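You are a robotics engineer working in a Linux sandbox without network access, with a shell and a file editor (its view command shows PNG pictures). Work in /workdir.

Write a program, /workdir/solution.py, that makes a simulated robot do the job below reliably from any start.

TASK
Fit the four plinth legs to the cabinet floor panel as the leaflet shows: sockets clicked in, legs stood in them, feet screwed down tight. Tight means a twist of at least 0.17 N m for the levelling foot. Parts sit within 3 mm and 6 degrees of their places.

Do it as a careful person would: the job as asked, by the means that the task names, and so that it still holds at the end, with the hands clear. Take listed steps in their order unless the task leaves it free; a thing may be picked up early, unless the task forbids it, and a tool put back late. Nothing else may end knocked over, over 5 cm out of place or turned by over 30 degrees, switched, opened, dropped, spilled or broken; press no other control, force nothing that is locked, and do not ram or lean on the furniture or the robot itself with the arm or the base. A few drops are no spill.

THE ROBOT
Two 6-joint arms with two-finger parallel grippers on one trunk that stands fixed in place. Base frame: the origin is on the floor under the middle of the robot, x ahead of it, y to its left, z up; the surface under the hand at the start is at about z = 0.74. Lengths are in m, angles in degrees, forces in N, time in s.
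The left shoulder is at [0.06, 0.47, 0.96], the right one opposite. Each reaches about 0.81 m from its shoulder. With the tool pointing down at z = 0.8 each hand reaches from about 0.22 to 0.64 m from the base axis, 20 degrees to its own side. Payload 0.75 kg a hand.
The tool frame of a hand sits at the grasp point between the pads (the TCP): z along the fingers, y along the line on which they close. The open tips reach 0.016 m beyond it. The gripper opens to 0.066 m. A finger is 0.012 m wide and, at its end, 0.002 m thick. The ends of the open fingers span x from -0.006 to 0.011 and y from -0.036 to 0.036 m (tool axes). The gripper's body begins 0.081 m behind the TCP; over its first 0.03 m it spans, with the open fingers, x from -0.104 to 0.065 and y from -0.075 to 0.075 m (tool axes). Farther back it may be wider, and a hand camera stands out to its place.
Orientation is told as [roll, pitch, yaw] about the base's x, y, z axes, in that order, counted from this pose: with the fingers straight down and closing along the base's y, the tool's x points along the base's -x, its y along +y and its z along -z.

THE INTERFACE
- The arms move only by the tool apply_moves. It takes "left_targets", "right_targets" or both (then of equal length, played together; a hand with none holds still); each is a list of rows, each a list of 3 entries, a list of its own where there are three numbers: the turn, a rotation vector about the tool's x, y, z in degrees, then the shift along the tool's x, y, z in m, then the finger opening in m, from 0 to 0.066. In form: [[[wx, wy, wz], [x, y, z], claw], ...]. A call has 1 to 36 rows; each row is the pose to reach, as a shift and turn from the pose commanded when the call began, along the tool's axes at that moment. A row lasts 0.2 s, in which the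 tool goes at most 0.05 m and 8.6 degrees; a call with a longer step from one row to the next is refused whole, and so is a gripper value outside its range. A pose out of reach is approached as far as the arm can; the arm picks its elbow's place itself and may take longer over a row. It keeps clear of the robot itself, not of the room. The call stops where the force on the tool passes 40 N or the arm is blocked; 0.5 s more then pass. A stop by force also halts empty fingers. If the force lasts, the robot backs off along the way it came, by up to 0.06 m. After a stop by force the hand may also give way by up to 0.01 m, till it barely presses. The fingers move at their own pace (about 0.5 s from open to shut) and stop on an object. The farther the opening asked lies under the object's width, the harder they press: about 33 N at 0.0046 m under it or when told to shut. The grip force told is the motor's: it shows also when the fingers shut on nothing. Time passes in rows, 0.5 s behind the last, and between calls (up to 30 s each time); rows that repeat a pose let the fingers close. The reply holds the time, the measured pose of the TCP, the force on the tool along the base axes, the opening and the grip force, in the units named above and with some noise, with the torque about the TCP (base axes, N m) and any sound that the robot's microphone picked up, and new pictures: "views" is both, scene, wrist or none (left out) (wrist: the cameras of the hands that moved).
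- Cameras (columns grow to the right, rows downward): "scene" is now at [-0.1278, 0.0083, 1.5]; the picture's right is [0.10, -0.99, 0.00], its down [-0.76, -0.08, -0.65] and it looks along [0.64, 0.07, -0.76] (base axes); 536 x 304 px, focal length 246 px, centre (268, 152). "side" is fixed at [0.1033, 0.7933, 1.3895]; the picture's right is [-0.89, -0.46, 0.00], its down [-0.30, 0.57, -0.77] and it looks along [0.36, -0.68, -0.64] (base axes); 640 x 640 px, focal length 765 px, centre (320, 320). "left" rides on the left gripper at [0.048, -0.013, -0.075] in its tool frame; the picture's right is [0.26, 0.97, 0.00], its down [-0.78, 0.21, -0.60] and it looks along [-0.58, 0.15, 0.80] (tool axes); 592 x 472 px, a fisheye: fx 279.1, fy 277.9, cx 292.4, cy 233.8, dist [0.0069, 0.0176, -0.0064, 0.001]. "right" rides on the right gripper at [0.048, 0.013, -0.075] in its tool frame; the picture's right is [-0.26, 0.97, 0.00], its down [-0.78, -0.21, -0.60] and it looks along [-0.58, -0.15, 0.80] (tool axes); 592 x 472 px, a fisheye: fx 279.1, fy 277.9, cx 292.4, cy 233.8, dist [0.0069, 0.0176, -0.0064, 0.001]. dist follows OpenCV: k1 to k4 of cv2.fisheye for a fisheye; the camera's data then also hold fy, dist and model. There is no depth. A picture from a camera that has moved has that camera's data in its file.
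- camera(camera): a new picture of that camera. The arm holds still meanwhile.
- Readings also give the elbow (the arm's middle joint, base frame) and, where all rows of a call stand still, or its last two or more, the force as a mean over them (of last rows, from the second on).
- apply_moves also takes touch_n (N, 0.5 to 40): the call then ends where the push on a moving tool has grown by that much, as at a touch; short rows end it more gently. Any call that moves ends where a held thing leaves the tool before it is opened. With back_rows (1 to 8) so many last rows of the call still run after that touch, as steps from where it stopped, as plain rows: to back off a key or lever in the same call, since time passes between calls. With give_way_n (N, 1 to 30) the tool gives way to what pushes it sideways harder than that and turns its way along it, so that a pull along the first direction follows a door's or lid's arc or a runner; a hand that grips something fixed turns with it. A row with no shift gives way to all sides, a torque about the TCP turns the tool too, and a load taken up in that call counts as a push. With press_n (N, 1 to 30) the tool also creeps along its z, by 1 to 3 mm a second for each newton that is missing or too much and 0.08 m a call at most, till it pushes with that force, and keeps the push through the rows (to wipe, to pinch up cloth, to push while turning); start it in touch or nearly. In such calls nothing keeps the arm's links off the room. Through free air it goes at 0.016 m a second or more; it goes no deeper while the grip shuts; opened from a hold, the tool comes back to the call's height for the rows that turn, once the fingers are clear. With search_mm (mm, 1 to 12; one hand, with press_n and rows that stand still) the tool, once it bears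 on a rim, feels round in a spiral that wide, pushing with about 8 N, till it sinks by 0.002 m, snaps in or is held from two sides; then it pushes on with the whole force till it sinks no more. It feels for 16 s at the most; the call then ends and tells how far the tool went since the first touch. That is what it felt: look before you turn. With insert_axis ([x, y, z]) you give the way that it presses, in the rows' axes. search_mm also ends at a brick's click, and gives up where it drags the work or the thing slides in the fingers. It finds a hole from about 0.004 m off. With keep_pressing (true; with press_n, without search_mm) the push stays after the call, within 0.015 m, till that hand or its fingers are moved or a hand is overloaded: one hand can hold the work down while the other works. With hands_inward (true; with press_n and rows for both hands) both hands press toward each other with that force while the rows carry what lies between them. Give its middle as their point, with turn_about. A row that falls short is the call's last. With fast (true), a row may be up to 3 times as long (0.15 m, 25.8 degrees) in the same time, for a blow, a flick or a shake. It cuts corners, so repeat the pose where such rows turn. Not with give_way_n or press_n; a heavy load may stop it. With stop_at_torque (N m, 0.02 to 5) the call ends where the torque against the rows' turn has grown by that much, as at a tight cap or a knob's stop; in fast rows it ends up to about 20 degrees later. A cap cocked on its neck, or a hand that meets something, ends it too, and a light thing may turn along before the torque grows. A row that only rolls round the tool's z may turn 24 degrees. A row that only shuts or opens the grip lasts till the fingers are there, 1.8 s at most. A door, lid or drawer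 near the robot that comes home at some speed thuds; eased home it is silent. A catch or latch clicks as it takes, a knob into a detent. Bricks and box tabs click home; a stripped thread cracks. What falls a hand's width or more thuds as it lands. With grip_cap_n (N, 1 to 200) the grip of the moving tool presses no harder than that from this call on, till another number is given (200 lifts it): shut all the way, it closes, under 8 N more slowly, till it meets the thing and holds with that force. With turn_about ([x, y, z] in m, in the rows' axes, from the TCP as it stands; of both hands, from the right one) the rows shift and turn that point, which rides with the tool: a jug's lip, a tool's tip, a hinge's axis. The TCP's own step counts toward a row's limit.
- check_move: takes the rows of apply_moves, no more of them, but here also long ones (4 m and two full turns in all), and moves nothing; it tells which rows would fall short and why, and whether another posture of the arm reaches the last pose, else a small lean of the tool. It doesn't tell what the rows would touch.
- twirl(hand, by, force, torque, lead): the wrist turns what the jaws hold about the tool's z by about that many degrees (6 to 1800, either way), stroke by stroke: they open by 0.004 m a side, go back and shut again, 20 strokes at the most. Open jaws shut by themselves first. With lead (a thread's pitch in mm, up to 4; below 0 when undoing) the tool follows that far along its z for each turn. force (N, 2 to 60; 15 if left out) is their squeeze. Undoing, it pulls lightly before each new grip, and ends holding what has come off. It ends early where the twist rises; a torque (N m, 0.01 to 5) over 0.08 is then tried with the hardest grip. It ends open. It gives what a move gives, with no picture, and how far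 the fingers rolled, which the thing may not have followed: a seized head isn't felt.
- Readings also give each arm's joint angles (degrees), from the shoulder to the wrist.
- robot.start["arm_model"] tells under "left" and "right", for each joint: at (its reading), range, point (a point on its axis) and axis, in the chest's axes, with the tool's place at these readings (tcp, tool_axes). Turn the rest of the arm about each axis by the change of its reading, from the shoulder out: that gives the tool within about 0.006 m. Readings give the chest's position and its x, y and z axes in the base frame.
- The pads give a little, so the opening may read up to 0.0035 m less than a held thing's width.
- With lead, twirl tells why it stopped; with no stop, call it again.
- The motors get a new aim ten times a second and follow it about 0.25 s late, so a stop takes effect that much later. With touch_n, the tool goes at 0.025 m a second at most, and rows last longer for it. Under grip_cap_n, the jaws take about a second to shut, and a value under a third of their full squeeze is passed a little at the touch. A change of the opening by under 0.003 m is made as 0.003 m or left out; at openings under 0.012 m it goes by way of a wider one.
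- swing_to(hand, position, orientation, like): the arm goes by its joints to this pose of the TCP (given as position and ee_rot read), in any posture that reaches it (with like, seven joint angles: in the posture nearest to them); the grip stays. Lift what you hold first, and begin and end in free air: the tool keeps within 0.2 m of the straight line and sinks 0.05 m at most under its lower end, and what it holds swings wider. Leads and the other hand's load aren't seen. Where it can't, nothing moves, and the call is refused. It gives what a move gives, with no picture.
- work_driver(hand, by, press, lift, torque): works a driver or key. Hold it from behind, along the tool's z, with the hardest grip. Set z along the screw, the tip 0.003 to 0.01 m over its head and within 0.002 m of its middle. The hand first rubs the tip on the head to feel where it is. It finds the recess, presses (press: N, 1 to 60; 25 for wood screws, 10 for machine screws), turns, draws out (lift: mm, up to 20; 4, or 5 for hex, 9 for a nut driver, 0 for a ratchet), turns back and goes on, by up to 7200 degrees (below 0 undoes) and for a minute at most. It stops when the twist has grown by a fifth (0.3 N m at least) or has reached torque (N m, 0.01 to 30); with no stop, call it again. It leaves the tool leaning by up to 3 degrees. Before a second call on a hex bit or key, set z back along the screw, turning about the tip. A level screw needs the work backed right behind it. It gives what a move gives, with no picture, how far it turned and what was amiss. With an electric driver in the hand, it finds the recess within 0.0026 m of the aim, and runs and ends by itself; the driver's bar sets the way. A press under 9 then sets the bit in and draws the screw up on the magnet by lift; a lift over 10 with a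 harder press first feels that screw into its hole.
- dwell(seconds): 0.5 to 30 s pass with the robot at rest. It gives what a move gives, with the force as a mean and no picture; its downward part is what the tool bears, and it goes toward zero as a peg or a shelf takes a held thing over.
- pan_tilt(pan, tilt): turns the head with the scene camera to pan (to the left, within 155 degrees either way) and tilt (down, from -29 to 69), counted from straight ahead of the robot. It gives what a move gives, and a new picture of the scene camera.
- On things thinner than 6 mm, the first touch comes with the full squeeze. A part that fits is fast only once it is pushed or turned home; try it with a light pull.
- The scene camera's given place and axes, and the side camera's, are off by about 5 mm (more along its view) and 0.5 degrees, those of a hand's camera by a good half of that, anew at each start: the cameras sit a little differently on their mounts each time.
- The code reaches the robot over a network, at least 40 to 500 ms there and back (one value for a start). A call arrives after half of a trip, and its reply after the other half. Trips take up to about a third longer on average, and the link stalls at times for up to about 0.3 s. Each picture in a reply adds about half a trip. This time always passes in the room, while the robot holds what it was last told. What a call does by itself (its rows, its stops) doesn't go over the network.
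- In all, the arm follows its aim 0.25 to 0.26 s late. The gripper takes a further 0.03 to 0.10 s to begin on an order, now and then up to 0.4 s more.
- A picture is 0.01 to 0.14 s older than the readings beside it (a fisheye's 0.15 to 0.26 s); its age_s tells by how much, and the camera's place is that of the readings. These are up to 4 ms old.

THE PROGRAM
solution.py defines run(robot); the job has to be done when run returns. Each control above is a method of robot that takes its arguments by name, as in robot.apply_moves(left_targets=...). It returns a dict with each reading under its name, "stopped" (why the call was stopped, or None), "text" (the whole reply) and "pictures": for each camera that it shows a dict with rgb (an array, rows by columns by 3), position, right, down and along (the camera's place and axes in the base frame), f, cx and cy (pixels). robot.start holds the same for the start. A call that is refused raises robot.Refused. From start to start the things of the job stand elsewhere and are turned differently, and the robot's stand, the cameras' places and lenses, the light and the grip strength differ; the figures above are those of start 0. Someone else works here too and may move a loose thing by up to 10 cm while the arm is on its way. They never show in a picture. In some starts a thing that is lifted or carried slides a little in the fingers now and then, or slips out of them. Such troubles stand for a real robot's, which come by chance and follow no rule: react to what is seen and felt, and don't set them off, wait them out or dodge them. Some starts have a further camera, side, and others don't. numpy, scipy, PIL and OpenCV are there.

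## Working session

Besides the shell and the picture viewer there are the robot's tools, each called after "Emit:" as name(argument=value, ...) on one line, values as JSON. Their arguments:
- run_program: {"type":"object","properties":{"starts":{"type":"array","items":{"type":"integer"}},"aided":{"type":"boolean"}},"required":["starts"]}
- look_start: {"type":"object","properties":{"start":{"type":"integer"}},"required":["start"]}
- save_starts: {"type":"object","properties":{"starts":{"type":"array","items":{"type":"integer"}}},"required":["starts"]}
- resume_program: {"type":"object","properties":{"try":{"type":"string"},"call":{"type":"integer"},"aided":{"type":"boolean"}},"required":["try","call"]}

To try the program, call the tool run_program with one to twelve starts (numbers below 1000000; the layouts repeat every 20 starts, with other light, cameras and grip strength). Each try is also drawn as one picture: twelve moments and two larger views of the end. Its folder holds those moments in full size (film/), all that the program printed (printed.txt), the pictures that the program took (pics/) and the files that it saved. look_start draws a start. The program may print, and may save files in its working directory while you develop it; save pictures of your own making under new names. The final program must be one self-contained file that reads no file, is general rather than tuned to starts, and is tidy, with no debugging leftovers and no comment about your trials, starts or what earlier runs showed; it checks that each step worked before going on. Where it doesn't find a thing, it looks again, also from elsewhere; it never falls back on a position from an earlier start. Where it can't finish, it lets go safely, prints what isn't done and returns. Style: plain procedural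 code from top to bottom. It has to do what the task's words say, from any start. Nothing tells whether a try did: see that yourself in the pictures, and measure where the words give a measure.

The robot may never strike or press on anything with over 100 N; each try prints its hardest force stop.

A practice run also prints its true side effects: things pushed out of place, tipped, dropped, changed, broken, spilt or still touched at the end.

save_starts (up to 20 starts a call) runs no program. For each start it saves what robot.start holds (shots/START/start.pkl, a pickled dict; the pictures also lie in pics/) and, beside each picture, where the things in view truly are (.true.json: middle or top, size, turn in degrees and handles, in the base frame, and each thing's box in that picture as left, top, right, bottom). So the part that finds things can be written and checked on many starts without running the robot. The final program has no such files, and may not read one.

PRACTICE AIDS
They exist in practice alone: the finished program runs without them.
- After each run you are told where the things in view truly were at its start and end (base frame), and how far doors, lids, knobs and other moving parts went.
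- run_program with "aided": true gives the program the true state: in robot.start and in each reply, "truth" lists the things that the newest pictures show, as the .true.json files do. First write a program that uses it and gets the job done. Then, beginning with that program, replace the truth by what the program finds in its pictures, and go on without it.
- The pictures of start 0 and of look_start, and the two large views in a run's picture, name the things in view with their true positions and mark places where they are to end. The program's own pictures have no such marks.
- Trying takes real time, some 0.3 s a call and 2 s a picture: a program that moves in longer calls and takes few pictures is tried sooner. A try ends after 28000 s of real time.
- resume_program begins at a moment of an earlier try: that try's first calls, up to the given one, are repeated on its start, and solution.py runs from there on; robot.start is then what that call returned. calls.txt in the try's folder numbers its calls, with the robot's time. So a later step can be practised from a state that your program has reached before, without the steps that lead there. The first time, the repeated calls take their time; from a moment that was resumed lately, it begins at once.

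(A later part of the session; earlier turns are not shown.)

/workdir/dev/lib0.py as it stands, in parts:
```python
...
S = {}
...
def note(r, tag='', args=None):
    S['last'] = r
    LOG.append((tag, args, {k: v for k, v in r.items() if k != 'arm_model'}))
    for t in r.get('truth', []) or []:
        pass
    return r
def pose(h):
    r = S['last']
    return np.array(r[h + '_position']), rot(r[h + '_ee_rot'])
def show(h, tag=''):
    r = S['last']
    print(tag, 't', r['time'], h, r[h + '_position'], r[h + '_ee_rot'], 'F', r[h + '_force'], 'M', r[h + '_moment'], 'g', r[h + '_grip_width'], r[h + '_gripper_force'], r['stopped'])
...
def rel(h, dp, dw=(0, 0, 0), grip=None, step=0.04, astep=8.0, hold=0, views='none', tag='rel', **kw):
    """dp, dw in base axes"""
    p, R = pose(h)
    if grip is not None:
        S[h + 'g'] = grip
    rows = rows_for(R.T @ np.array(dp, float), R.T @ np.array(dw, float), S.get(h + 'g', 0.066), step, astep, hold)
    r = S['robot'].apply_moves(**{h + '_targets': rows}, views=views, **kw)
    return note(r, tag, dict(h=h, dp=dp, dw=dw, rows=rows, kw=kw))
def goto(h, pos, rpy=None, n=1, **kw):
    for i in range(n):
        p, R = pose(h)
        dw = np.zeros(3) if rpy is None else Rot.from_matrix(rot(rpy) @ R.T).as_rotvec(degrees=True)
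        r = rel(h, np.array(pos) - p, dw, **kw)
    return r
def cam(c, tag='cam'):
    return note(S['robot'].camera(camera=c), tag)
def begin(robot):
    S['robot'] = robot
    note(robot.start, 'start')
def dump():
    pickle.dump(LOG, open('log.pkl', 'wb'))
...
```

Emit:
run_program(starts=[0], aided=true)

```text
start 0: the program crashed; ended at 1 s after 2 calls; force stops 0; side effects: none; picture: runs/002_start0/film.png
truly, at the start (base frame, m): cabinet floor panel middle [0.529, 0.057, 0.749], turned -81.0 degrees; plinth leg middle [0.558, 0.435, 0.796], turned -107.0 degrees; plinth leg middle [0.542, -0.249, 0.796], turned -77.0 degrees; plinth leg middle [0.534, 0.357, 0.796], turned -107.0 degrees; plinth leg middle [0.56, -0.329, 0.796], turned -77.0 degrees; leg socket middle [0.396, 0.485, 0.776], turned -107.0 degrees; levelling foot middle [0.477, 0.46, 0.764], turned -107.0 degrees; leg socket middle [0.376, -0.287, 0.776], turned -77.0 degrees; levelling foot middle [0.459, -0.268, 0.764], turned -77.0 degrees; leg socket middle [0.371, 0.407, 0.776], turned -107.0 degrees; levelling foot middle [0.452, 0.382, 0.764], turned -107.0 degrees; leg socket middle [0.394, -0.367, 0.776], turned -77.0 degrees; levelling foot middle [0.477, -0.348, 0.764], turned -77.0 degrees; parts rack middle [0.465, 0.421, 0.754], turned -107.0 degrees; parts rack middle [0.468, -0.308, 0.754], turned -77.0 degrees
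truly, at the end (base frame, m): cabinet floor panel middle [0.529, 0.057, 0.749], turned -81.0 degrees; plinth leg middle [0.558, 0.435, 0.796], turned -107.0 degrees; plinth leg middle [0.542, -0.249, 0.796], turned -77.0 degrees; plinth leg middle [0.534, 0.357, 0.796], turned -107.0 degrees; plinth leg middle [0.56, -0.329, 0.796], turned -77.0 degrees; leg socket middle [0.396, 0.485, 0.776], turned -107.0 degrees; levelling foot middle [0.477, 0.46, 0.764], turned -107.0 degrees; leg socket middle [0.376, -0.287, 0.776], turned -77.0 degrees; levelling foot middle [0.459, -0.268, 0.764], turned -77.0 degrees; leg socket middle [0.371, 0.407, 0.776], turned -107.0 degrees; levelling foot middle [0.452, 0.382, 0.764], turned -107.0 degrees; leg socket middle [0.394, -0.367, 0.776], turned -77.0 degrees; levelling foot middle [0.477, -0.348, 0.764], turned -77.0 degrees; parts rack middle [0.465, 0.421, 0.754], turned -107.0 degrees; parts rack middle [0.468, -0.308, 0.754], turned -77.0 degrees
<class 'list'> [{'name': 'cabinet floor panel', 'centre': [0.529, 0.057, 0.749], 'size': [0.42, 0.265, 0.018], 'yaw': -81.0, 'tilt': 0, 'foot_top_z': [0.74, 0.758]}, {'name': 'plinth leg', 'centre': [0.558, 0.435, 0.796], 'size': [0.034, 0.034, 0.105], 'yaw': -107.0, 'tilt': 0, 'foot_top_z': [0.744, 0.849]}]
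['Refused', 'start']
time: 1.2
left_position: [0.3795, 0.3008, 1.0129]
left_ee_rot: [0.5, 0.8, -0.1]
left_force: [-0.4, 0.9, -0.3]
left_moment: [-0.01, 0.01, 0.02]
left_grip_width: 0.066
left_gripper_force: 0.1
left_joint angles: [27.9, 1.7, 0.0, 97.0, -0.1, 82.3, 27.8]
left_elbow: [0.1201, 0.438, 1.2582]
right_position: [0.4077, -0.0081, 0.9896]
right_ee_rot: [-0.3, -8.6, 0.4]
right_force: [-0.9, -2.0, 0.4]
right_moment: [0.03, -0.01, -0.01]
right_grip_width: 0.066
right_gripper_force: 0.0
right_joint angles: [55.5, 55.5, 0.0, 13.7, -7.5, 106.0, 52.7]
right_elbow: [0.219, -0.2378, 1.081]
right hand out of reach, approached as far as the arm can: row 2 (row 2: the arm is stretched; short by 0.007 m and 1.0 degrees)
right joints allow a turn about the tool's z of: [120.0, -220.0]
chest position: [-0.0, 0.0, 0.9602]
chest axes: [[1.0, 0.0, 0.0], [0.0, 1.0, 0.0], [0.0, 0.0, 1.0]]
head pan, tilt: [6.0, 49.6]
taken
['stopped', 'text', 'taken', 'truth', 'pictures']
Traceback (most recent call last):
  File "solution.py", line 58, in run
    r = goto('right', [0.62, 0.08, 0.92], [0, -25, 0]); show('right')
  File "solution.py", line 38, in goto
    p, R = pose(h)
           ~~~~^^^
  File "solution.py", line 20, in pose
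    return np.array(r[h + '_position']), rot(r[h + '_ee_rot'])
                    ~^^^^^^^^^^^^^^^^^
KeyError: 'right_position'
```

```bash
cd /workdir; ls runs/002_start0 runs/002_start0/*; cat > dev/geo.py <<'E'
import numpy as np, cv2, pickle, json
np.set_printoptions(precision=4, suppress=True, linewidth=200)
def rays(pic, uv):
    uv = np.asarray(uv, float).reshape(-1, 2)
    x = (uv[:, 0] - pic['cx']) / pic['f']; y = (uv[:, 1] - pic['cy']) / pic.get('fy', pic['f'])
    if pic.get('model') == 'fisheye':
        td = np.hypot(x, y); th = td.copy(); k = pic['dist']
        for _ in range(8):
            th = td / (1 + k[0]*th**2 + k[1]*th**4 + k[2]*th**6 + k[3]*th**8)
        s = np.sin(th) / np.maximum(td, 1e-9)
        d = np.stack([x*s, y*s, np.cos(th)], 1)
    else:
        d = np.stack([x, y, np.ones_like(x)], 1); d /= np.linalg.norm(d, axis=1, keepdims=True)
    return d @ np.array([pic['right'], pic['down'], pic['along']])
def back(pic, uv, z):
    d = rays(pic, uv); p = np.array(pic['position'])
    return p + d * ((z - p[2]) / d[:, 2])[:, None]
def proj(pic, P):
    c = (np.asarray(P, float).reshape(-1, 3) - np.array(pic['position'])) @ np.array([pic['right'], pic['down'], pic['along']]).T
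    if pic.get('model') == 'fisheye':
        r = np.hypot(c[:, 0], c[:, 1]); th = np.arctan2(r, c[:, 2]); k = pic['dist']
        s = th * (1 + k[0]*th**2 + k[1]*th**4 + k[2]*th**6 + k[3]*th**8) / np.maximum(r, 1e-9)
    else:
        s = 1 / c[:, 2]
    return np.stack([pic['cx'] + pic['f'] * c[:, 0] * s, pic['cy'] + pic.get('fy', pic['f']) * c[:, 1] * s], 1)
E
cat > tmp/a.py <<'E'
import sys; sys.path.insert(0,'dev')
from geo import *
d=pickle.load(open('shots/0/start.pkl','rb'))
pic=d['pictures']['side']
P=back(pic,[(199.5,322),(189.5,337),(322,350),(314,366),(386,219),(381,230),(344,398),(425,211),(146,338)],0.758)
a=np.radians(-81); Rz=np.array([[np.cos(a),-np.sin(a)],[np.sin(a),np.cos(a)]])
print((P[:,:2]-[0.529,0.057])@Rz)
for s in range(20):
    t=[x for x in json.load(open(f'shots/{s}/pics/000_scene.true.json'))['things']]
    for c in ['left','right','side']: t+=json.load(open(f'shots/{s}/pics/000_{c}.true.json'))['things']
    p=[x for x in t if 'panel' in x['name']][0]
    a=np.radians(p['yaw']); Rz=np.array([[np.cos(a),-np.sin(a)],[np.sin(a),np.cos(a)]])
    out=[]
    for sx in (-1,1):
        for sy in (-1,1):
            q=np.array(p['centre'][:2])+Rz@[sx*0.16,sy*0.0825]
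            out.append(np.linalg.norm(q-[0.06,-0.47*sx]))
    legs={tuple(x['centre'][:2]) for x in t if 'plinth' in x['name']}
    print(s,np.array(out), np.array([np.linalg.norm(np.array(l)-[0.06,0.47*np.sign(l[1])]) for l in sorted(legs,key=lambda l:l[1])]))
E
python3 tmp/a.py
```

```text
runs/002_start0/calls.txt
runs/002_start0/film.png
runs/002_start0/printed.txt
runs/002_start0/solution.py

runs/002_start0:
calls.txt
film
film.png
pics
printed.txt
solution.py

runs/002_start0/film:
00_0s.png
01_0s.png
02_0s.png
03_0s.png
04_0s.png
05_0s.png
06_1s.png
07_1s.png
08_1s.png
09_1s.png
10_1s.png
11_1s.png

runs/002_start0/pics:
000_left.json
000_left.png
000_right.json
000_right.png
000_scene.json
000_scene.png
000_side.json
000_side.png
002_right.json
002_right.png
[[-0.136   0.0795]
 [-0.1663  0.0787]
 [-0.1362 -0.0856]
 [-0.1662 -0.0856]
 [ 0.175  -0.0838]
 [ 0.1434 -0.0845]
 [-0.2053 -0.1354]
 [ 0.2162 -0.1349]
 [-0.1854  0.1293]]
0 [0.4507 0.5785 0.545  0.6907] [0.5195 0.5302 0.4873 0.4992]
1 [0.4386 0.5617 0.5197 0.6646] [0.6366 0.641  0.519  0.5382]
2 [0.4482 0.594  0.5119 0.6349] [0.4746 0.5231 0.5901 0.5711]
3 [0.4214 0.5657 0.4756 0.5891] [0.5503 0.562  0.5151 0.493 ]
4 [0.4385 0.5856 0.4855 0.5995] [0.5135 0.5386 0.6043 0.5924]
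5 [0.4596 0.6088 0.4928 0.6081] [0.4637 0.4934 0.4589 0.4791]
6 [0.4319 0.5872 0.4849 0.5781] [0.4533 0.4772 0.6105 0.5961]
7 [0.4816 0.6261 0.5127 0.642 ] [0.516  0.5417 0.6    0.6107]
8 [0.4434 0.5946 0.4828 0.589 ] [0.5864 0.6076 0.4871 0.4996]
9 [0.4241 0.5598 0.4823 0.6095] [0.4449 0.4754 0.5672 0.5496]
10 [0.4142 0.5573 0.4885 0.6056] [0.4592 0.4837 0.5963 0.5751]
11 [0.4669 0.6188 0.528  0.6456] [0.5622 0.5844 0.5019 0.484 ]
12 [0.4361 0.5588 0.4685 0.6071] [0.54   0.5287 0.5484 0.5201]
13 [0.4886 0.6365 0.526  0.6532] [0.5637 0.5729 0.5018 0.5061]
14 [0.4341 0.5617 0.527  0.6693] [0.5126 0.5466 0.5035 0.4961]
15 [0.4344 0.5599 0.5172 0.6598] [0.504  0.5335 0.5313 0.5243]
16 [0.455  0.599  0.5491 0.6812] [0.5792 0.5736 0.4905 0.4721]
17 [0.4684 0.6181 0.5337 0.6567] [0.5583 0.5772 0.5452 0.5297]
18 [0.4137 0.5541 0.5062 0.6305] [0.4992 0.5378 0.4584 0.4703]
19 [0.4321 0.574  0.4847 0.6057] [0.5803 0.6155 0.4541 0.4604]
```

```bash
cd /workdir; python3 - <<'E'
s=open('dev/lib0.py').read()
s=s.replace("    S['last'] = r\n","    if 'left_position' in r:\n        S['last'] = r\n")
open('dev/lib0.py','w').write(s)
E
cat > dev/e1.py <<'E'
def run(robot):
    begin(robot)
    goto('right', [0.35, -0.2, 0.98], [0, 0, 0]); show('right')
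    goto('left', [0.5, 0.25, 0.95], [0, -20, -20]); show('left')
    r = goto('left', [0.62, 0.16, 0.93], [0, -35, -5]); show('left')
    r = cam('left'); print(r['taken'])
    goto('left', [0.45, 0.3, 0.95], [0, 0, 0]); show('left')
    r = goto('right', [0.38, -0.29, 0.95], [0, 0, 13]); show('right')
    cam('right')
    for z in (0.9, 0.85, 0.82):
        goto('right', [0.376, -0.287, z], [0, 0, 13]); show('right')
        cam('right')
    goto('right', [0.376, -0.287, 0.9], [0, 0, 13]); show('right')
    goto('right', [0.542, -0.249, 0.89], [0, 0, 13]); show('right')
    cam('right')
    goto('right', [0.46, -0.09, 0.9], [0, 0, 9]); show('right')
    cam('right')
    goto('right', [0.47, -0.11, 0.80], [0, 0, 9]); show('right')
    cam('right')
    cam('scene'); cam('side')
    dump()
E
cat dev/lib0.py dev/e1.py > solution.py
```

```text
(no output)
```

Emit:
run_program(starts=[0], aided=true)

```text
start 0: the program ran to its end; ended at 16 s after 22 calls; force stops 0; side effects: none; picture: runs/003_start0/film.png
truly, at the start (base frame, m): cabinet floor panel middle [0.529, 0.057, 0.749], turned -81.0 degrees; plinth leg middle [0.558, 0.435, 0.796], turned -107.0 degrees; plinth leg middle [0.542, -0.249, 0.796], turned -77.0 degrees; plinth leg middle [0.534, 0.357, 0.796], turned -107.0 degrees; plinth leg middle [0.56, -0.329, 0.796], turned -77.0 degrees; leg socket middle [0.396, 0.485, 0.776], turned -107.0 degrees; levelling foot middle [0.477, 0.46, 0.764], turned -107.0 degrees; leg socket middle [0.376, -0.287, 0.776], turned -77.0 degrees; levelling foot middle [0.459, -0.268, 0.764], turned -77.0 degrees; leg socket middle [0.371, 0.407, 0.776], turned -107.0 degrees; levelling foot middle [0.452, 0.382, 0.764], turned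 -107.0 degrees; leg socket middle [0.394, -0.367, 0.776], turned -77.0 degrees; levelling foot middle [0.477, -0.348, 0.764], turned -77.0 degrees; parts rack middle [0.465, 0.421, 0.754], turned -107.0 degrees; parts rack middle [0.468, -0.308, 0.754], turned -77.0 degrees
truly, at the end (base frame, m): cabinet floor panel middle [0.529, 0.057, 0.749], turned -81.0 degrees; plinth leg middle [0.558, 0.435, 0.796], turned -107.0 degrees; plinth leg middle [0.542, -0.249, 0.796], turned -77.0 degrees; plinth leg middle [0.534, 0.357, 0.796], turned -107.0 degrees; plinth leg middle [0.56, -0.329, 0.796], turned -77.0 degrees; leg socket middle [0.396, 0.485, 0.776], turned -107.0 degrees; levelling foot middle [0.477, 0.46, 0.764], turned -107.0 degrees; leg socket middle [0.376, -0.287, 0.776], turned -77.0 degrees; levelling foot middle [0.459, -0.268, 0.764], turned -77.0 degrees; leg socket middle [0.371, 0.407, 0.776], turned -107.0 degrees; levelling foot middle [0.452, 0.382, 0.764], turned -107.0 degrees; leg socket middle [0.394, -0.367, 0.776], turned -77.0 degrees; levelling foot middle [0.477, -0.348, 0.764], turned -77.0 degrees; parts rack middle [0.468, -0.308, 0.754], turned -77.0 degrees; parts rack middle [0.465, 0.421, 0.754], turned -107.0 degrees; leaflet middle [0.842, 0.071, 0.873], turned -87.0 degrees
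 t 1.6 right [0.3504, -0.1975, 0.9772] [0.1, 0.3, -0.1] F [2.4, 1.7, 0.4] M [-0.03, -0.02, -0.02] g 0.066 0.0 None
 t 3.0 left [0.4938, 0.2505, 0.9498] [-0.1, -19.5, -19.6] F [-3.1, 1.2, -1.1] M [-0.03, 0.01, 0.04] g 0.066 0.0 None
 t 4.4 left [0.6246, 0.1594, 0.9301] [0.2, -34.8, -5.6] F [-3.1, 1.8, 0.3] M [-0.02, 0.02, -0.08] g 0.066 0.0 None

 t 6.3 left [0.4527, 0.2971, 0.9451] [-0.1, -0.5, 0.2] F [2.6, -1.7, -1.1] M [0.02, -0.03, -0.01] g 0.066 0.1 None
 t 7.5 right [0.3812, -0.2889, 0.9502] [0.2, 0.2, 12.7] F [2.8, 1.6, 0.8] M [0.03, 0.05, -0.06] g 0.066 0.1 None
 t 8.5 right [0.3793, -0.2903, 0.9077] [0.5, -1.2, 12.9] F [0.2, 0.9, 0.8] M [-0.02, 0.03, -0.02] g 0.066 0.0 None
 t 9.6 right [0.3754, -0.2875, 0.85] [0.0, -0.3, 13.3] F [0.0, 1.2, 0.8] M [-0.06, 0.01, 0.01] g 0.066 0.0 None
 t 10.4 right [0.3775, -0.2858, 0.82] [-0.1, 0.0, 13.2] F [0.7, -0.1, 0.5] M [0.0, 0.03, 0.03] g 0.066 0.1 None
 t 11.7 right [0.369, -0.2896, 0.888] [-0.5, 2.0, 13.0] F [-1.1, -0.3, -1.2] M [-0.03, -0.04, 0.02] g 0.066 0.1 None
 t 13.3 right [0.5392, -0.2475, 0.9009] [0.4, -0.6, 12.8] F [-4.0, -1.7, 0.7] M [0.0, -0.02, 0.0] g 0.066 0.0 None
 t 14.9 right [0.4643, -0.0906, 0.8972] [-0.4, -0.4, 9.6] F [-4.0, -3.7, 0.1] M [0.03, 0.0, 0.05] g 0.066 0.0 None
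 t 16.2 right [0.4737, -0.1049, 0.8067] [0.4, -0.4, 8.5] F [0.4, 0.2, 0.7] M [-0.01, 0.01, -0.01] g 0.066 0.1 None
```

```bash
cd /workdir; ls runs/003_start0 runs/003_start0/pics; cat runs/003_start0/calls.txt | cut -c1-150 | head -30
```

```text
runs/003_start0:
calls.txt
film
film.png
log.pkl
pics
printed.txt
solution.py

runs/003_start0/pics:
000_left.json
000_left.png
000_right.json
000_right.png
000_scene.json
000_scene.png
000_side.json
000_side.png
004_left.json
004_left.png
008_right.json
008_right.png
010_right.json
010_right.png
012_right.json
012_right.png
014_right.json
014_right.png
018_right.json
018_right.png
020_right.json
020_right.png
022_right.json
022_right.png
023_scene.json
023_scene.png
024_side.json
024_side.png
1 1.6 s apply_moves
2 3.0 s apply_moves
3 4.4 s apply_moves
4 4.5 s camera
5 6.3 s apply_moves
6 7.5 s apply_moves
7 7.5 s camera
8 8.5 s apply_moves
9 8.6 s camera
10 9.6 s apply_moves
11 9.6 s camera
12 10.4 s apply_moves
13 10.5 s camera
14 11.7 s apply_moves
15 13.3 s apply_moves
16 13.3 s camera
17 14.9 s apply_moves
18 15.0 s camera
19 16.2 s apply_moves
20 16.2 s camera
21 16.3 s camera
22 16.4 s camera
```

```bash
cd /workdir; cat > dev/mont.py <<'E'
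import sys, cv2, numpy as np
def mont(ims, cols, out, scale=1.0, labels=None):
    ims=[cv2.resize(i,None,fx=scale,fy=scale,interpolation=cv2.INTER_CUBIC if scale>1 else cv2.INTER_AREA) for i in ims]
    H=max(i.shape[0] for i in ims); W=max(i.shape[1] for i in ims)
    rows=(len(ims)+cols-1)//cols
    M=np.zeros((rows*H,cols*W,3),np.uint8)
    for k,i in enumerate(ims):
        if i.ndim==2: i=cv2.cvtColor(i,cv2.COLOR_GRAY2BGR)
        i=i.copy()
        if labels: cv2.putText(i,str(labels[k]),(4,16),0,0.5,(0,255,255),1)
        M[k//cols*H:k//cols*H+i.shape[0],k%cols*W:k%cols*W+i.shape[1]]=i
    cv2.imwrite(out,M)
if __name__=='__main__':
    cols=int(sys.argv[1]); sc=float(sys.argv[2])
    mont([cv2.imread(f) for f in sys.argv[3:]],cols,'tmp/m.png',sc,[f.split('/')[-1][:-4] for f in sys.argv[3:]])
E
cd runs/003_start0/pics; python3 -c "
import cv2
i=cv2.imread('004_left.png'); cv2.imwrite('/workdir/tmp/l.png',cv2.resize(cv2.rotate(i,cv2.ROTATE_180),None,fx=2,fy=2,interpolation=cv2.INTER_CUBIC))"; cd /workdir; python3 dev/mont.py 3 1 runs/003_start0/pics/0{10,12,14,18,20,22}_right.png
```

```text
(no output)
```

View /workdir/tmp/l.png

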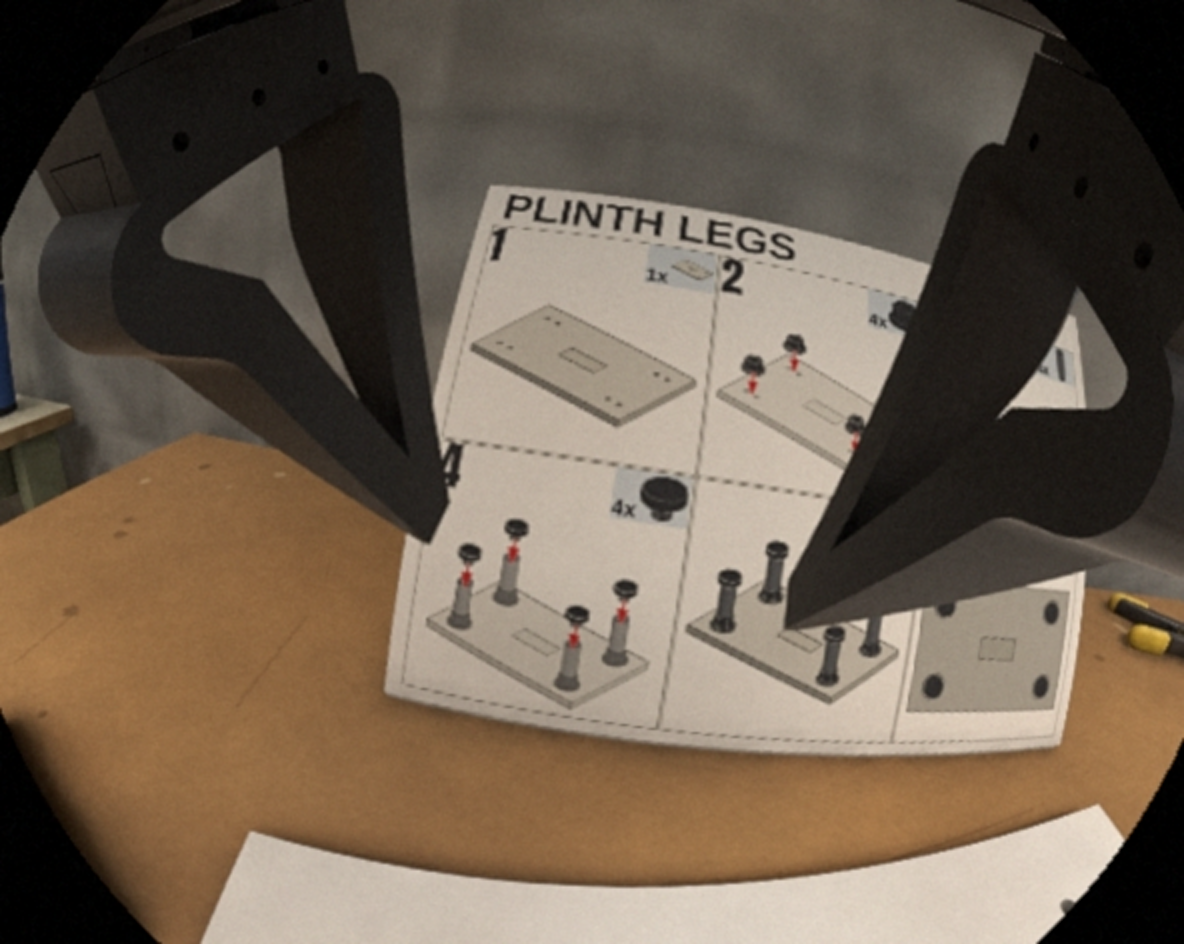

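View /workdir/tmp/m.png

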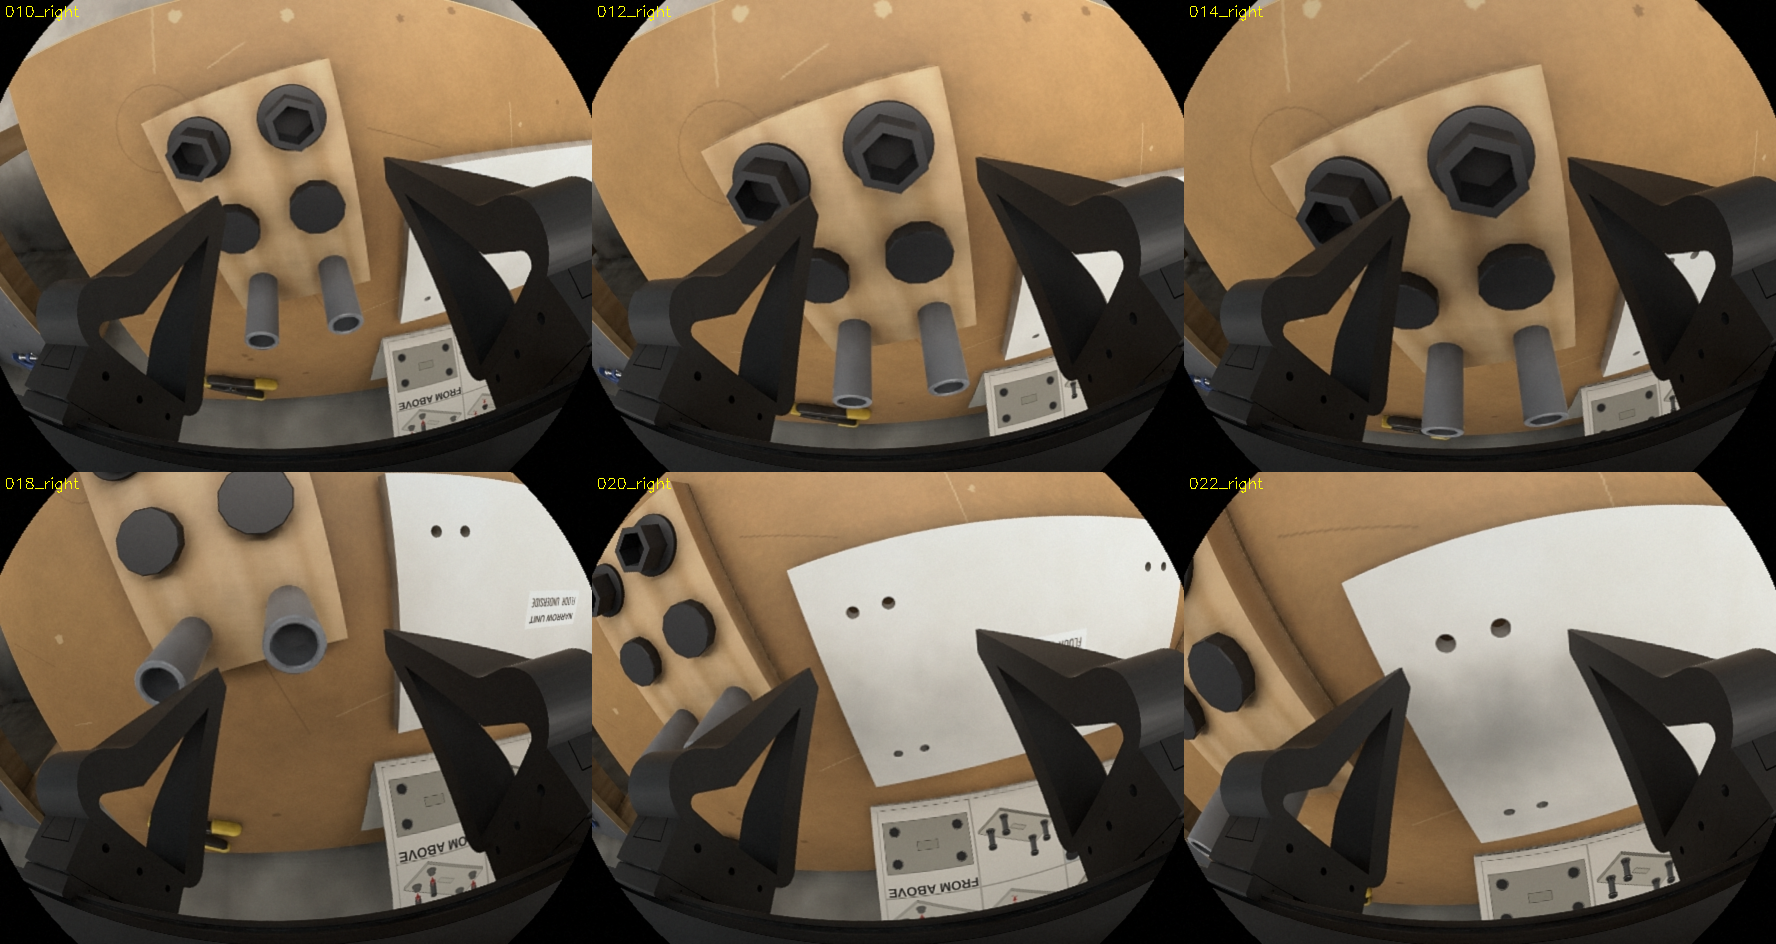

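```bash
cd /workdir; cat > dev/e2.py <<'E'
def run(robot):
    begin(robot)
    goto('right', [0.35, -0.25, 0.95], [0, 0, 0]); show('right')
    h = 'left'
    for name, xy, zg, w in (('socket', (0.371, 0.407), 0.792, 0.0), ('foot', (0.452, 0.382), 0.786, 0.0), ('leg', (0.534, 0.357), 0.83, 0.0)):
        goto(h, [*xy, 0.92], [0, 0, -17], grip=0.066); show(h, name)
        goto(h, [*xy, zg + 0.04], [0, 0, -17], n=2); show(h)
        cam(h)
        goto(h, [*xy, zg], [0, 0, -17], step=0.01, touch_n=10); show(h)
        cam(h)
        r = rel(h, [0, 0, 0], grip=0.0); show(h, 'shut')
        cam(h)
        p0 = pose(h)[0]
        r = rel(h, [0, 0, 0.07], step=0.01); show(h, 'lifted')
        r = cam(h)
        print([t for t in r['truth'] if np.hypot(t['centre'][0] - xy[0], t['centre'][1] - xy[1]) < 0.03])
        goto(h, [0.42, 0.3, 0.95], [0, 0, -17]); show(h)
        goto(h, [0.42, 0.12, 0.86], [0, 0, 0]); show(h)
        r = cam(h)
        goto(h, [0.42, 0.12, 0.92], [0, 0, 0]); show(h)
        if name == 'socket':
            goto('right', [0.38, -0.05, 0.88], [0, 0, 70]); show('right')
            goto('right', [0.40, 0.02, 0.88], [0, -45, 75]); show('right')
        r = cam('right')
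        print([t for t in r['truth'] if t['centre'][2] > 0.83])
        cam('side')
        goto(h, [0.42, 0.3, 0.95], [0, 0, -17]); show(h)
        goto(h, [p0[0], p0[1], 0.95], [0, 0, -17]); show(h)
        goto(h, p0 + [0, 0, 0.04], [0, 0, -17], n=2); show(h)
        r = goto(h, p0, [0, 0, -17], step=0.01, touch_n=8); show(h); print(r['text'].split('right_elbow')[1])
        rel(h, [0, 0, 0], grip=0.066); show(h, 'open')
        rel(h, [0, 0, 0.08]); show(h)
    dump()
E
cat dev/lib0.py dev/e2.py > solution.py
```

```text
(no output)
```

Emit:
run_program(starts=[0], aided=true)

```text
start 0: the program ran to its end; ended at 73 s after 72 calls; force stops 0; side effects: none; picture: runs/004_start0/film.png
truly, at the start (base frame, m): cabinet floor panel middle [0.529, 0.057, 0.749], turned -81.0 degrees; plinth leg middle [0.558, 0.435, 0.796], turned -107.0 degrees; plinth leg middle [0.542, -0.249, 0.796], turned -77.0 degrees; plinth leg middle [0.534, 0.357, 0.796], turned -107.0 degrees; plinth leg middle [0.56, -0.329, 0.796], turned -77.0 degrees; leg socket middle [0.396, 0.485, 0.776], turned -107.0 degrees; levelling foot middle [0.477, 0.46, 0.764], turned -107.0 degrees; leg socket middle [0.376, -0.287, 0.776], turned -77.0 degrees; levelling foot middle [0.459, -0.268, 0.764], turned -77.0 degrees; leg socket middle [0.371, 0.407, 0.776], turned -107.0 degrees; levelling foot middle [0.452, 0.382, 0.764], turned -107.0 degrees; leg socket middle [0.394, -0.367, 0.776], turned -77.0 degrees; levelling foot middle [0.477, -0.348, 0.764], turned -77.0 degrees; parts rack middle [0.465, 0.421, 0.754], turned -107.0 degrees; parts rack middle [0.468, -0.308, 0.754], turned -77.0 degrees
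truly, at the end (base frame, m): cabinet floor panel middle [0.529, 0.057, 0.749], turned -81.0 degrees; plinth leg middle [0.554, 0.435, 0.796], turned -108.0 degrees; plinth leg middle [0.542, -0.249, 0.796], turned -77.0 degrees; plinth leg middle [0.497, 0.365, 0.791], turned -110.0 degrees; plinth leg middle [0.56, -0.329, 0.796], turned -77.0 degrees; leg socket middle [0.392, 0.487, 0.776], turned -108.0 degrees; levelling foot middle [0.473, 0.461, 0.764], turned -108.0 degrees; leg socket middle [0.376, -0.287, 0.776], turned -77.0 degrees; levelling foot middle [0.459, -0.268, 0.764], turned -77.0 degrees; leg socket middle [0.369, 0.413, 0.782], turned -104.0 degrees; levelling foot middle [0.448, 0.383, 0.764], turned -108.0 degrees; leg socket middle [0.394, -0.367, 0.776], turned -77.0 degrees; levelling foot middle [0.477, -0.348, 0.764], turned -77.0 degrees; parts rack middle [0.46, 0.423, 0.754], turned -108.0 degrees; parts rack middle [0.468, -0.308, 0.754], turned -77.0 degrees; leaflet middle [0.842, 0.071, 0.873], turned -87.0 degrees
 54.2 left [0.5338, 0.357, 0.8676] [0.1, 0.2, -17.0] F [0.8, -0.3, 0.9] M [0.02, -0.01, -0.03] g 0.0658 0.1 None
 t 56.4 left [0.5334, 0.3567, 0.8322] [-0.1, 0.2, -16.9] F [0.9, -0.8, 0.3] M [0.04, -0.01, 0.03] g 0.0658 0.0 None
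shut t 58.0 left [0.5331, 0.3563, 0.8308] [-0.1, 0.1, -16.9] F [0.2, -0.4, 3.0] M [0.09, -0.11, 0.0] g 0.0328 32.9 None
lifted t 60.2 left [0.5293, 0.3562, 0.8854] [-0.5, 2.2, -16.9] F [0.7, 0.7, -1.7] M [-0.02, -0.01, 0.0] g 0.0328 33.1 None
[{'name': 'plinth leg', 'centre': [0.526, 0.358, 0.851], 'size': [0.034, 0.034, 0.105], 'yaw': -108.0, 'tilt': 2, 'foot_top_z': [0.798, 0.904]}]
 t 61.7 left [0.4242, 0.2994, 0.9539] [0.5, -1.2, -17.3] F [2.8, -1.2, -1.0] M [-0.01, 0.0, 0.03] g 0.0328 32.9 None
 t 63.4 left [0.4166, 0.1254, 0.8659] [0.3, -0.7, -0.3] F [-2.0, 1.5, 0.1] M [-0.02, -0.02, -0.05] g 0.0328 33.0 None
 t 64.5 left [0.4194, 0.1205, 0.9067] [1.1, 0.8, 0.3] F [-0.1, -0.1, -1.6] M [0.0, -0.07, -0.04] g 0.0328 32.8 None
[{'name': 'plinth leg', 'centre': [0.419, 0.127, 0.873], 'size': [0.034, 0.034, 0.105], 'yaw': -91.0, 'tilt': 1, 'foot_top_z': [0.82, 0.926]}, {'name': 'leaflet', 'centre': [0.842, 0.071, 0.873], 'size': [0.42, 0.193, 0.265], 'yaw': -87.0, 'tilt': 0, 'foot_top_z': [0.74, 1.005]}]
 t 66.4 left [0.421, 0.2961, 0.9541] [-1.1, -0.5, -16.5] F [2.3, -0.8, -0.2] M [-0.02, -0.05, 0.02] g 0.0328 32.7 None
 t 67.8 left [0.5297, 0.3538, 0.9544] [-0.6, -0.4, -17.2] F [-3.3, 0.3, -1.5] M [-0.04, -0.01, 0.04] g 0.0328 33.1 None
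 t 69.7 left [0.5335, 0.3564, 0.8695] [0.3, 0.2, -17.3] F [0.4, -0.3, 0.7] M [0.0, 0.07, 0.0] g 0.0328 32.9 None
 t 71.5 left [0.5344, 0.3563, 0.8545] [0.3, -0.4, -17.2] F [0.3, -0.1, 2.2] M [-0.02, -0.04, -0.04] g 0.0328 33.2 stopped in row 3 (left hand): the force on the tool changed by as much as was asked; the commanded pose now lies on the row's line, as far along as the tool got
: [0.197, -0.3051, 1.1781]
left joints allow a turn about the tool's z of: [170.0, -170.0]
chest position: [-0.0001, 0.0, 0.9602]
chest axes: [[1.0, 0.0, 0.0001], [0.0, 1.0, 0.0], [-0.0001, 0.0, 1.0]]
head pan, tilt: [6.0, 49.6]
stopped in row 3 (left hand): the force on the tool changed by as much as was asked; the commanded pose now lies on the row's line, as far along as the tool got
open t 72.4 left [0.534, 0.3563, 0.8545] [0.2, -0.3, -17.2] F [0.7, -0.9, 0.3] M [-0.02, -0.02, 0.0] g 0.066 0.0 None
 t 73.4 left [0.5305, 0.3569, 0.9234] [0.1, 1.1, -17.2] F [1.4, -1.1, -1.0] M [0.03, -0.02, -0.04] g 0.066 0.0 None
```

```bash
cd /workdir; cut -c1-260 runs/004_start0/printed.txt | grep -v -e '^chest' -e '^head' | head -48; ls runs/004_start0/pics/*.png | xargs -n1 basename | tr '\n' ' '; python3 dev/mont.py 4 0.8 $(ls runs/004_start0/pics/*.png | grep -v -e 000_ -e side | head -16)
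```

```text
 t 1.8 right [0.3508, -0.2495, 0.9476] [0.2, 0.4, -0.1] F [2.3, 1.3, 0.1] M [-0.02, -0.02, -0.02] g 0.066 0.0 None
socket t 3.1 left [0.3697, 0.4041, 0.9202] [-0.5, 0.3, -16.8] F [1.2, -0.5, -0.9] M [-0.01, -0.01, 0.03] g 0.066 0.0 None
 t 5.1 left [0.3716, 0.4074, 0.8308] [0.2, -0.2, -17.4] F [0.0, -0.5, 0.4] M [0.0, 0.01, 0.01] g 0.066 0.0 None
 t 7.3 left [0.3708, 0.408, 0.7914] [0.1, 0.4, -17.1] F [0.1, -0.5, 0.3] M [0.01, 0.0, -0.05] g 0.066 0.1 None
shut t 8.9 left [0.371, 0.408, 0.7903] [0.1, 0.3, -16.9] F [0.8, -0.2, 2.4] M [0.01, 0.03, 0.02] g 0.036 33.3 None
lifted t 11.2 left [0.3641, 0.4092, 0.8517] [0.0, 1.8, -16.9] F [0.1, 0.3, -1.5] M [0.02, -0.03, 0.01] g 0.036 32.8 None
[{'name': 'leg socket', 'centre': [0.365, 0.41, 0.838], 'size': [0.056, 0.056, 0.039], 'yaw': -107.0, 'tilt': 2, 'foot_top_z': [0.817, 0.858]}]
 t 12.7 left [0.4238, 0.3056, 0.9539] [0.0, -0.7, -16.7] F [-2.0, 0.9, -0.6] M [-0.03, -0.02, -0.03] g 0.036 32.8 None
 t 14.5 left [0.4194, 0.1198, 0.8583] [0.6, 0.0, -0.5] F [-2.2, 2.3, -0.1] M [-0.02, -0.04, -0.02] g 0.036 33.6 None
 t 15.6 left [0.4189, 0.1201, 0.9073] [1.3, 0.7, -0.1] F [0.5, -0.2, -2.5] M [-0.02, -0.01, -0.01] g 0.036 33.3 None
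 t 17.9 right [0.3858, -0.0539, 0.8839] [-0.4, -0.1, 68.4] F [-1.8, -6.5, 1.1] M [0.48, 0.09, -0.21] g 0.066 0.0 None
 t 19.7 right [0.3901, 0.0278, 0.8748] [-0.1, -44.2, 77.3] F [2.2, 2.0, 0.2] M [0.0, 0.02, 0.01] g 0.066 0.0 None
[{'name': 'leg socket', 'centre': [0.425, 0.129, 0.897], 'size': [0.056, 0.056, 0.039], 'yaw': -90.0, 'tilt': 2, 'foot_top_z': [0.876, 0.918]}, {'name': 'leaflet', 'centre': [0.842, 0.071, 0.873], 'size': [0.42, 0.193, 0.265], 'yaw': -87.0, 'tilt': 0, 'foot_to
 t 21.4 left [0.4209, 0.2939, 0.9553] [-0.8, -0.6, -16.6] F [2.6, -1.5, -0.6] M [0.0, 0.01, -0.01] g 0.036 32.7 None
 t 22.8 left [0.3705, 0.4067, 0.9511] [-0.4, -0.2, -17.3] F [2.7, -1.2, -0.5] M [-0.01, -0.02, 0.06] g 0.036 33.5 None
 t 24.9 left [0.3704, 0.4093, 0.8295] [0.0, 0.0, -17.2] F [-0.2, 0.0, 1.3] M [-0.02, 0.01, -0.06] g 0.036 33.1 None
 t 27.1 left [0.3725, 0.4093, 0.8013] [0.1, -0.3, -16.8] F [1.0, -1.0, 3.4] M [0.13, -0.03, 0.02] g 0.036 32.8 stopped in row 4 (left hand): the force on the tool changed by as much as was asked; the commanded pose now lies on the row's line, as far along as t
: [0.1971, -0.3041, 1.178]
left joints allow a turn about the tool's z of: [170.0, -180.0]
stopped in row 4 (left hand): the force on the tool changed by as much as was asked; the commanded pose now lies on the row's line, as far along as the tool got
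open t 28.1 left [0.3727, 0.4101, 0.8014] [0.3, -0.2, -16.8] F [-0.3, 0.3, 0.6] M [0.0, -0.02, -0.04] g 0.066 0.2 None
 t 29.1 left [0.3673, 0.4112, 0.8749] [0.3, 0.6, -16.7] F [0.0, -0.4, -1.6] M [-0.02, -0.02, 0.0] g 0.066 0.0 None
foot t 30.2 left [0.4525, 0.3825, 0.9248] [0.0, -0.3, -17.2] F [-1.5, 0.9, -0.1] M [0.01, 0.0, -0.03] g 0.066 0.0 None
 t 32.2 left [0.4527, 0.3825, 0.8252] [-0.1, 0.0, -16.8] F [1.2, -0.9, 1.1] M [0.06, 0.02, -0.04] g 0.066 0.1 None
 t 34.4 left [0.4517, 0.3813, 0.7872] [0.0, 0.1, -16.9] F [0.6, 0.6, 0.9] M [0.0, 0.05, 0.0] g 0.066 0.1 None
shut t 36.0 left [0.4517, 0.3812, 0.7871] [0.0, 0.0, -16.7] F [1.0, 1.3, 6.8] M [0.17, 0.02, 0.01] g 0.0498 33.2 None
lifted t 38.0 left [0.445, 0.3816, 0.8441] [-0.4, 1.8, -16.8] F [0.1, -1.0, -2.0] M [-0.02, -0.05, 0.04] g 0.0498 32.6 None
[{'name': 'levelling foot', 'centre': [0.445, 0.383, 0.821], 'size': [0.052, 0.052, 0.037], 'yaw': -107.0, 'tilt': 2, 'foot_top_z': [0.802, 0.841]}]
 t 39.5 left [0.4184, 0.3007, 0.9488] [0.8, 0.1, -17.5] F [0.2, -0.8, -1.5] M [-0.06, -0.06, -0.04] g 0.0498 33.5 None
 t 41.3 left [0.425, 0.1214, 0.8707] [-0.1, -1.1, -0.1] F [-3.3, 2.4, -0.3] M [-0.01, 0.01, -0.02] g 0.0498 32.8 None
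 t 42.3 left [0.4207, 0.1219, 0.9071] [0.9, 0.9, 0.4] F [-0.2, -0.2, -1.5] M [-0.01, -0.02, -0.02] g 0.0498 33.0 None
[{'name': 'levelling foot', 'centre': [0.424, 0.129, 0.885], 'size': [0.052, 0.052, 0.037], 'yaw': -91.0, 'tilt': 3, 'foot_top_z': [0.865, 0.905]}, {'name': 'leaflet', 'centre': [0.842, 0.071, 0.873], 'size': [0.42, 0.193, 0.265], 'yaw': -87.0, 'tilt': 0, 'foo
 t 44.1 left [0.4209, 0.2958, 0.956] [-0.9, -0.8, -16.6] F [2.5, -1.0, -0.4] M [0.0, -0.06, 0.04] g 0.0498 32.8 None
 t 45.3 left [0.4473, 0.3803, 0.9531] [-0.5, -0.6, -17.1] F [-0.8, 0.4, 0.3] M [-0.01, 0.03, 0.04] g 0.0498 32.9 None
 t 47.4 left [0.4537, 0.3819, 0.8268] [0.1, 0.0, -17.3] F [0.3, -0.3, 0.4] M [0.01, -0.03, -0.05] g 0.0498 33.4 None
 t 49.3 left [0.4508, 0.3814, 0.8072] [-0.2, 0.3, -17.0] F [0.3, 0.3, -0.9] M [0.0, -0.02, 0.0] g 0.0498 32.6 stopped in row 4 (left hand): the force on the tool changed by as much as was asked; the commanded pose now lies on the row's line, as far along as th
: [0.197, -0.3051, 1.1781]
left joints allow a turn about the tool's z of: [170.0, -180.0]
stopped in row 4 (left hand): the force on the tool changed by as much as was asked; the commanded pose now lies on the row's line, as far along as the tool got
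open t 50.2 left [0.4503, 0.3823, 0.8072] [0.0, 0.5, -16.9] F [1.1, 0.5, -0.3] M [-0.05, -0.03, -0.02] g 0.0658 0.0 None
 t 51.2 left [0.4457, 0.3828, 0.8814] [-0.2, 1.6, -16.9] F [-0.5, -0.6, -1.8] M [0.01, -0.01, 0.02] g 0.0658 0.0 None
leg t 52.4 left [0.5334, 0.359, 0.928] [0.1, -0.8, -16.8] F [-2.5, 1.7, -0.4] M [-0.01, 0.02, -0.06] g 0.0658 0.0 None
 t 54.2 left [0.5338, 0.357, 0.8676] [0.1, 0.2, -17.0] F [0.8, -0.3, 0.9] M [0.02, -0.01, -0.03] g 0.0658 0.1 None
 t 56.4 left [0.5334, 0.3567, 0.8322] [-0.1, 0.2, -16.9] F [0.9, -0.8, 0.3] M [0.04, -0.01, 0.03] g 0.0658 0.0 None
shut t 58.0 left [0.5331, 0.3563, 0.8308] [-0.1, 0.1, -16.9] F [0.2, -0.4, 3.0] M [0.09, -0.11, 0.0] g 0.0328 32.9 None
lifted t 60.2 left [0.5293, 0.3562, 0.8854] [-0.5, 2.2, -16.9] F [0.7, 0.7, -1.7] M [-0.02, -0.01, 0.0] g 0.0328 33.1 None
[{'name': 'plinth leg', 'centre': [0.526, 0.358, 0.851], 'size': [0.034, 0.034, 0.105], 'yaw': -108.0, 'tilt': 2, 'foot_top_z': [0.798, 0.904]}]
 t 61.7 left [0.4242, 0.2994, 0.9539] [0.5, -1.2, -17.3] F [2.8, -1.2, -1.0] M [-0.01, 0.0, 0.03] g 0.0328 32.9 None
000_left.png 000_right.png 000_scene.png 000_side.png 006_left.png 008_left.png 010_left.png 013_left.png 016_left.png 021_right.png 022_side.png 035_left.png 037_left.png 040_left.png 042_left.png 046_left.png 048_right.png 049_side.png 062_left.png 064_left.png 067_left.png 069_left.png 073_left.png 075_right.png 076_side.png 
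```

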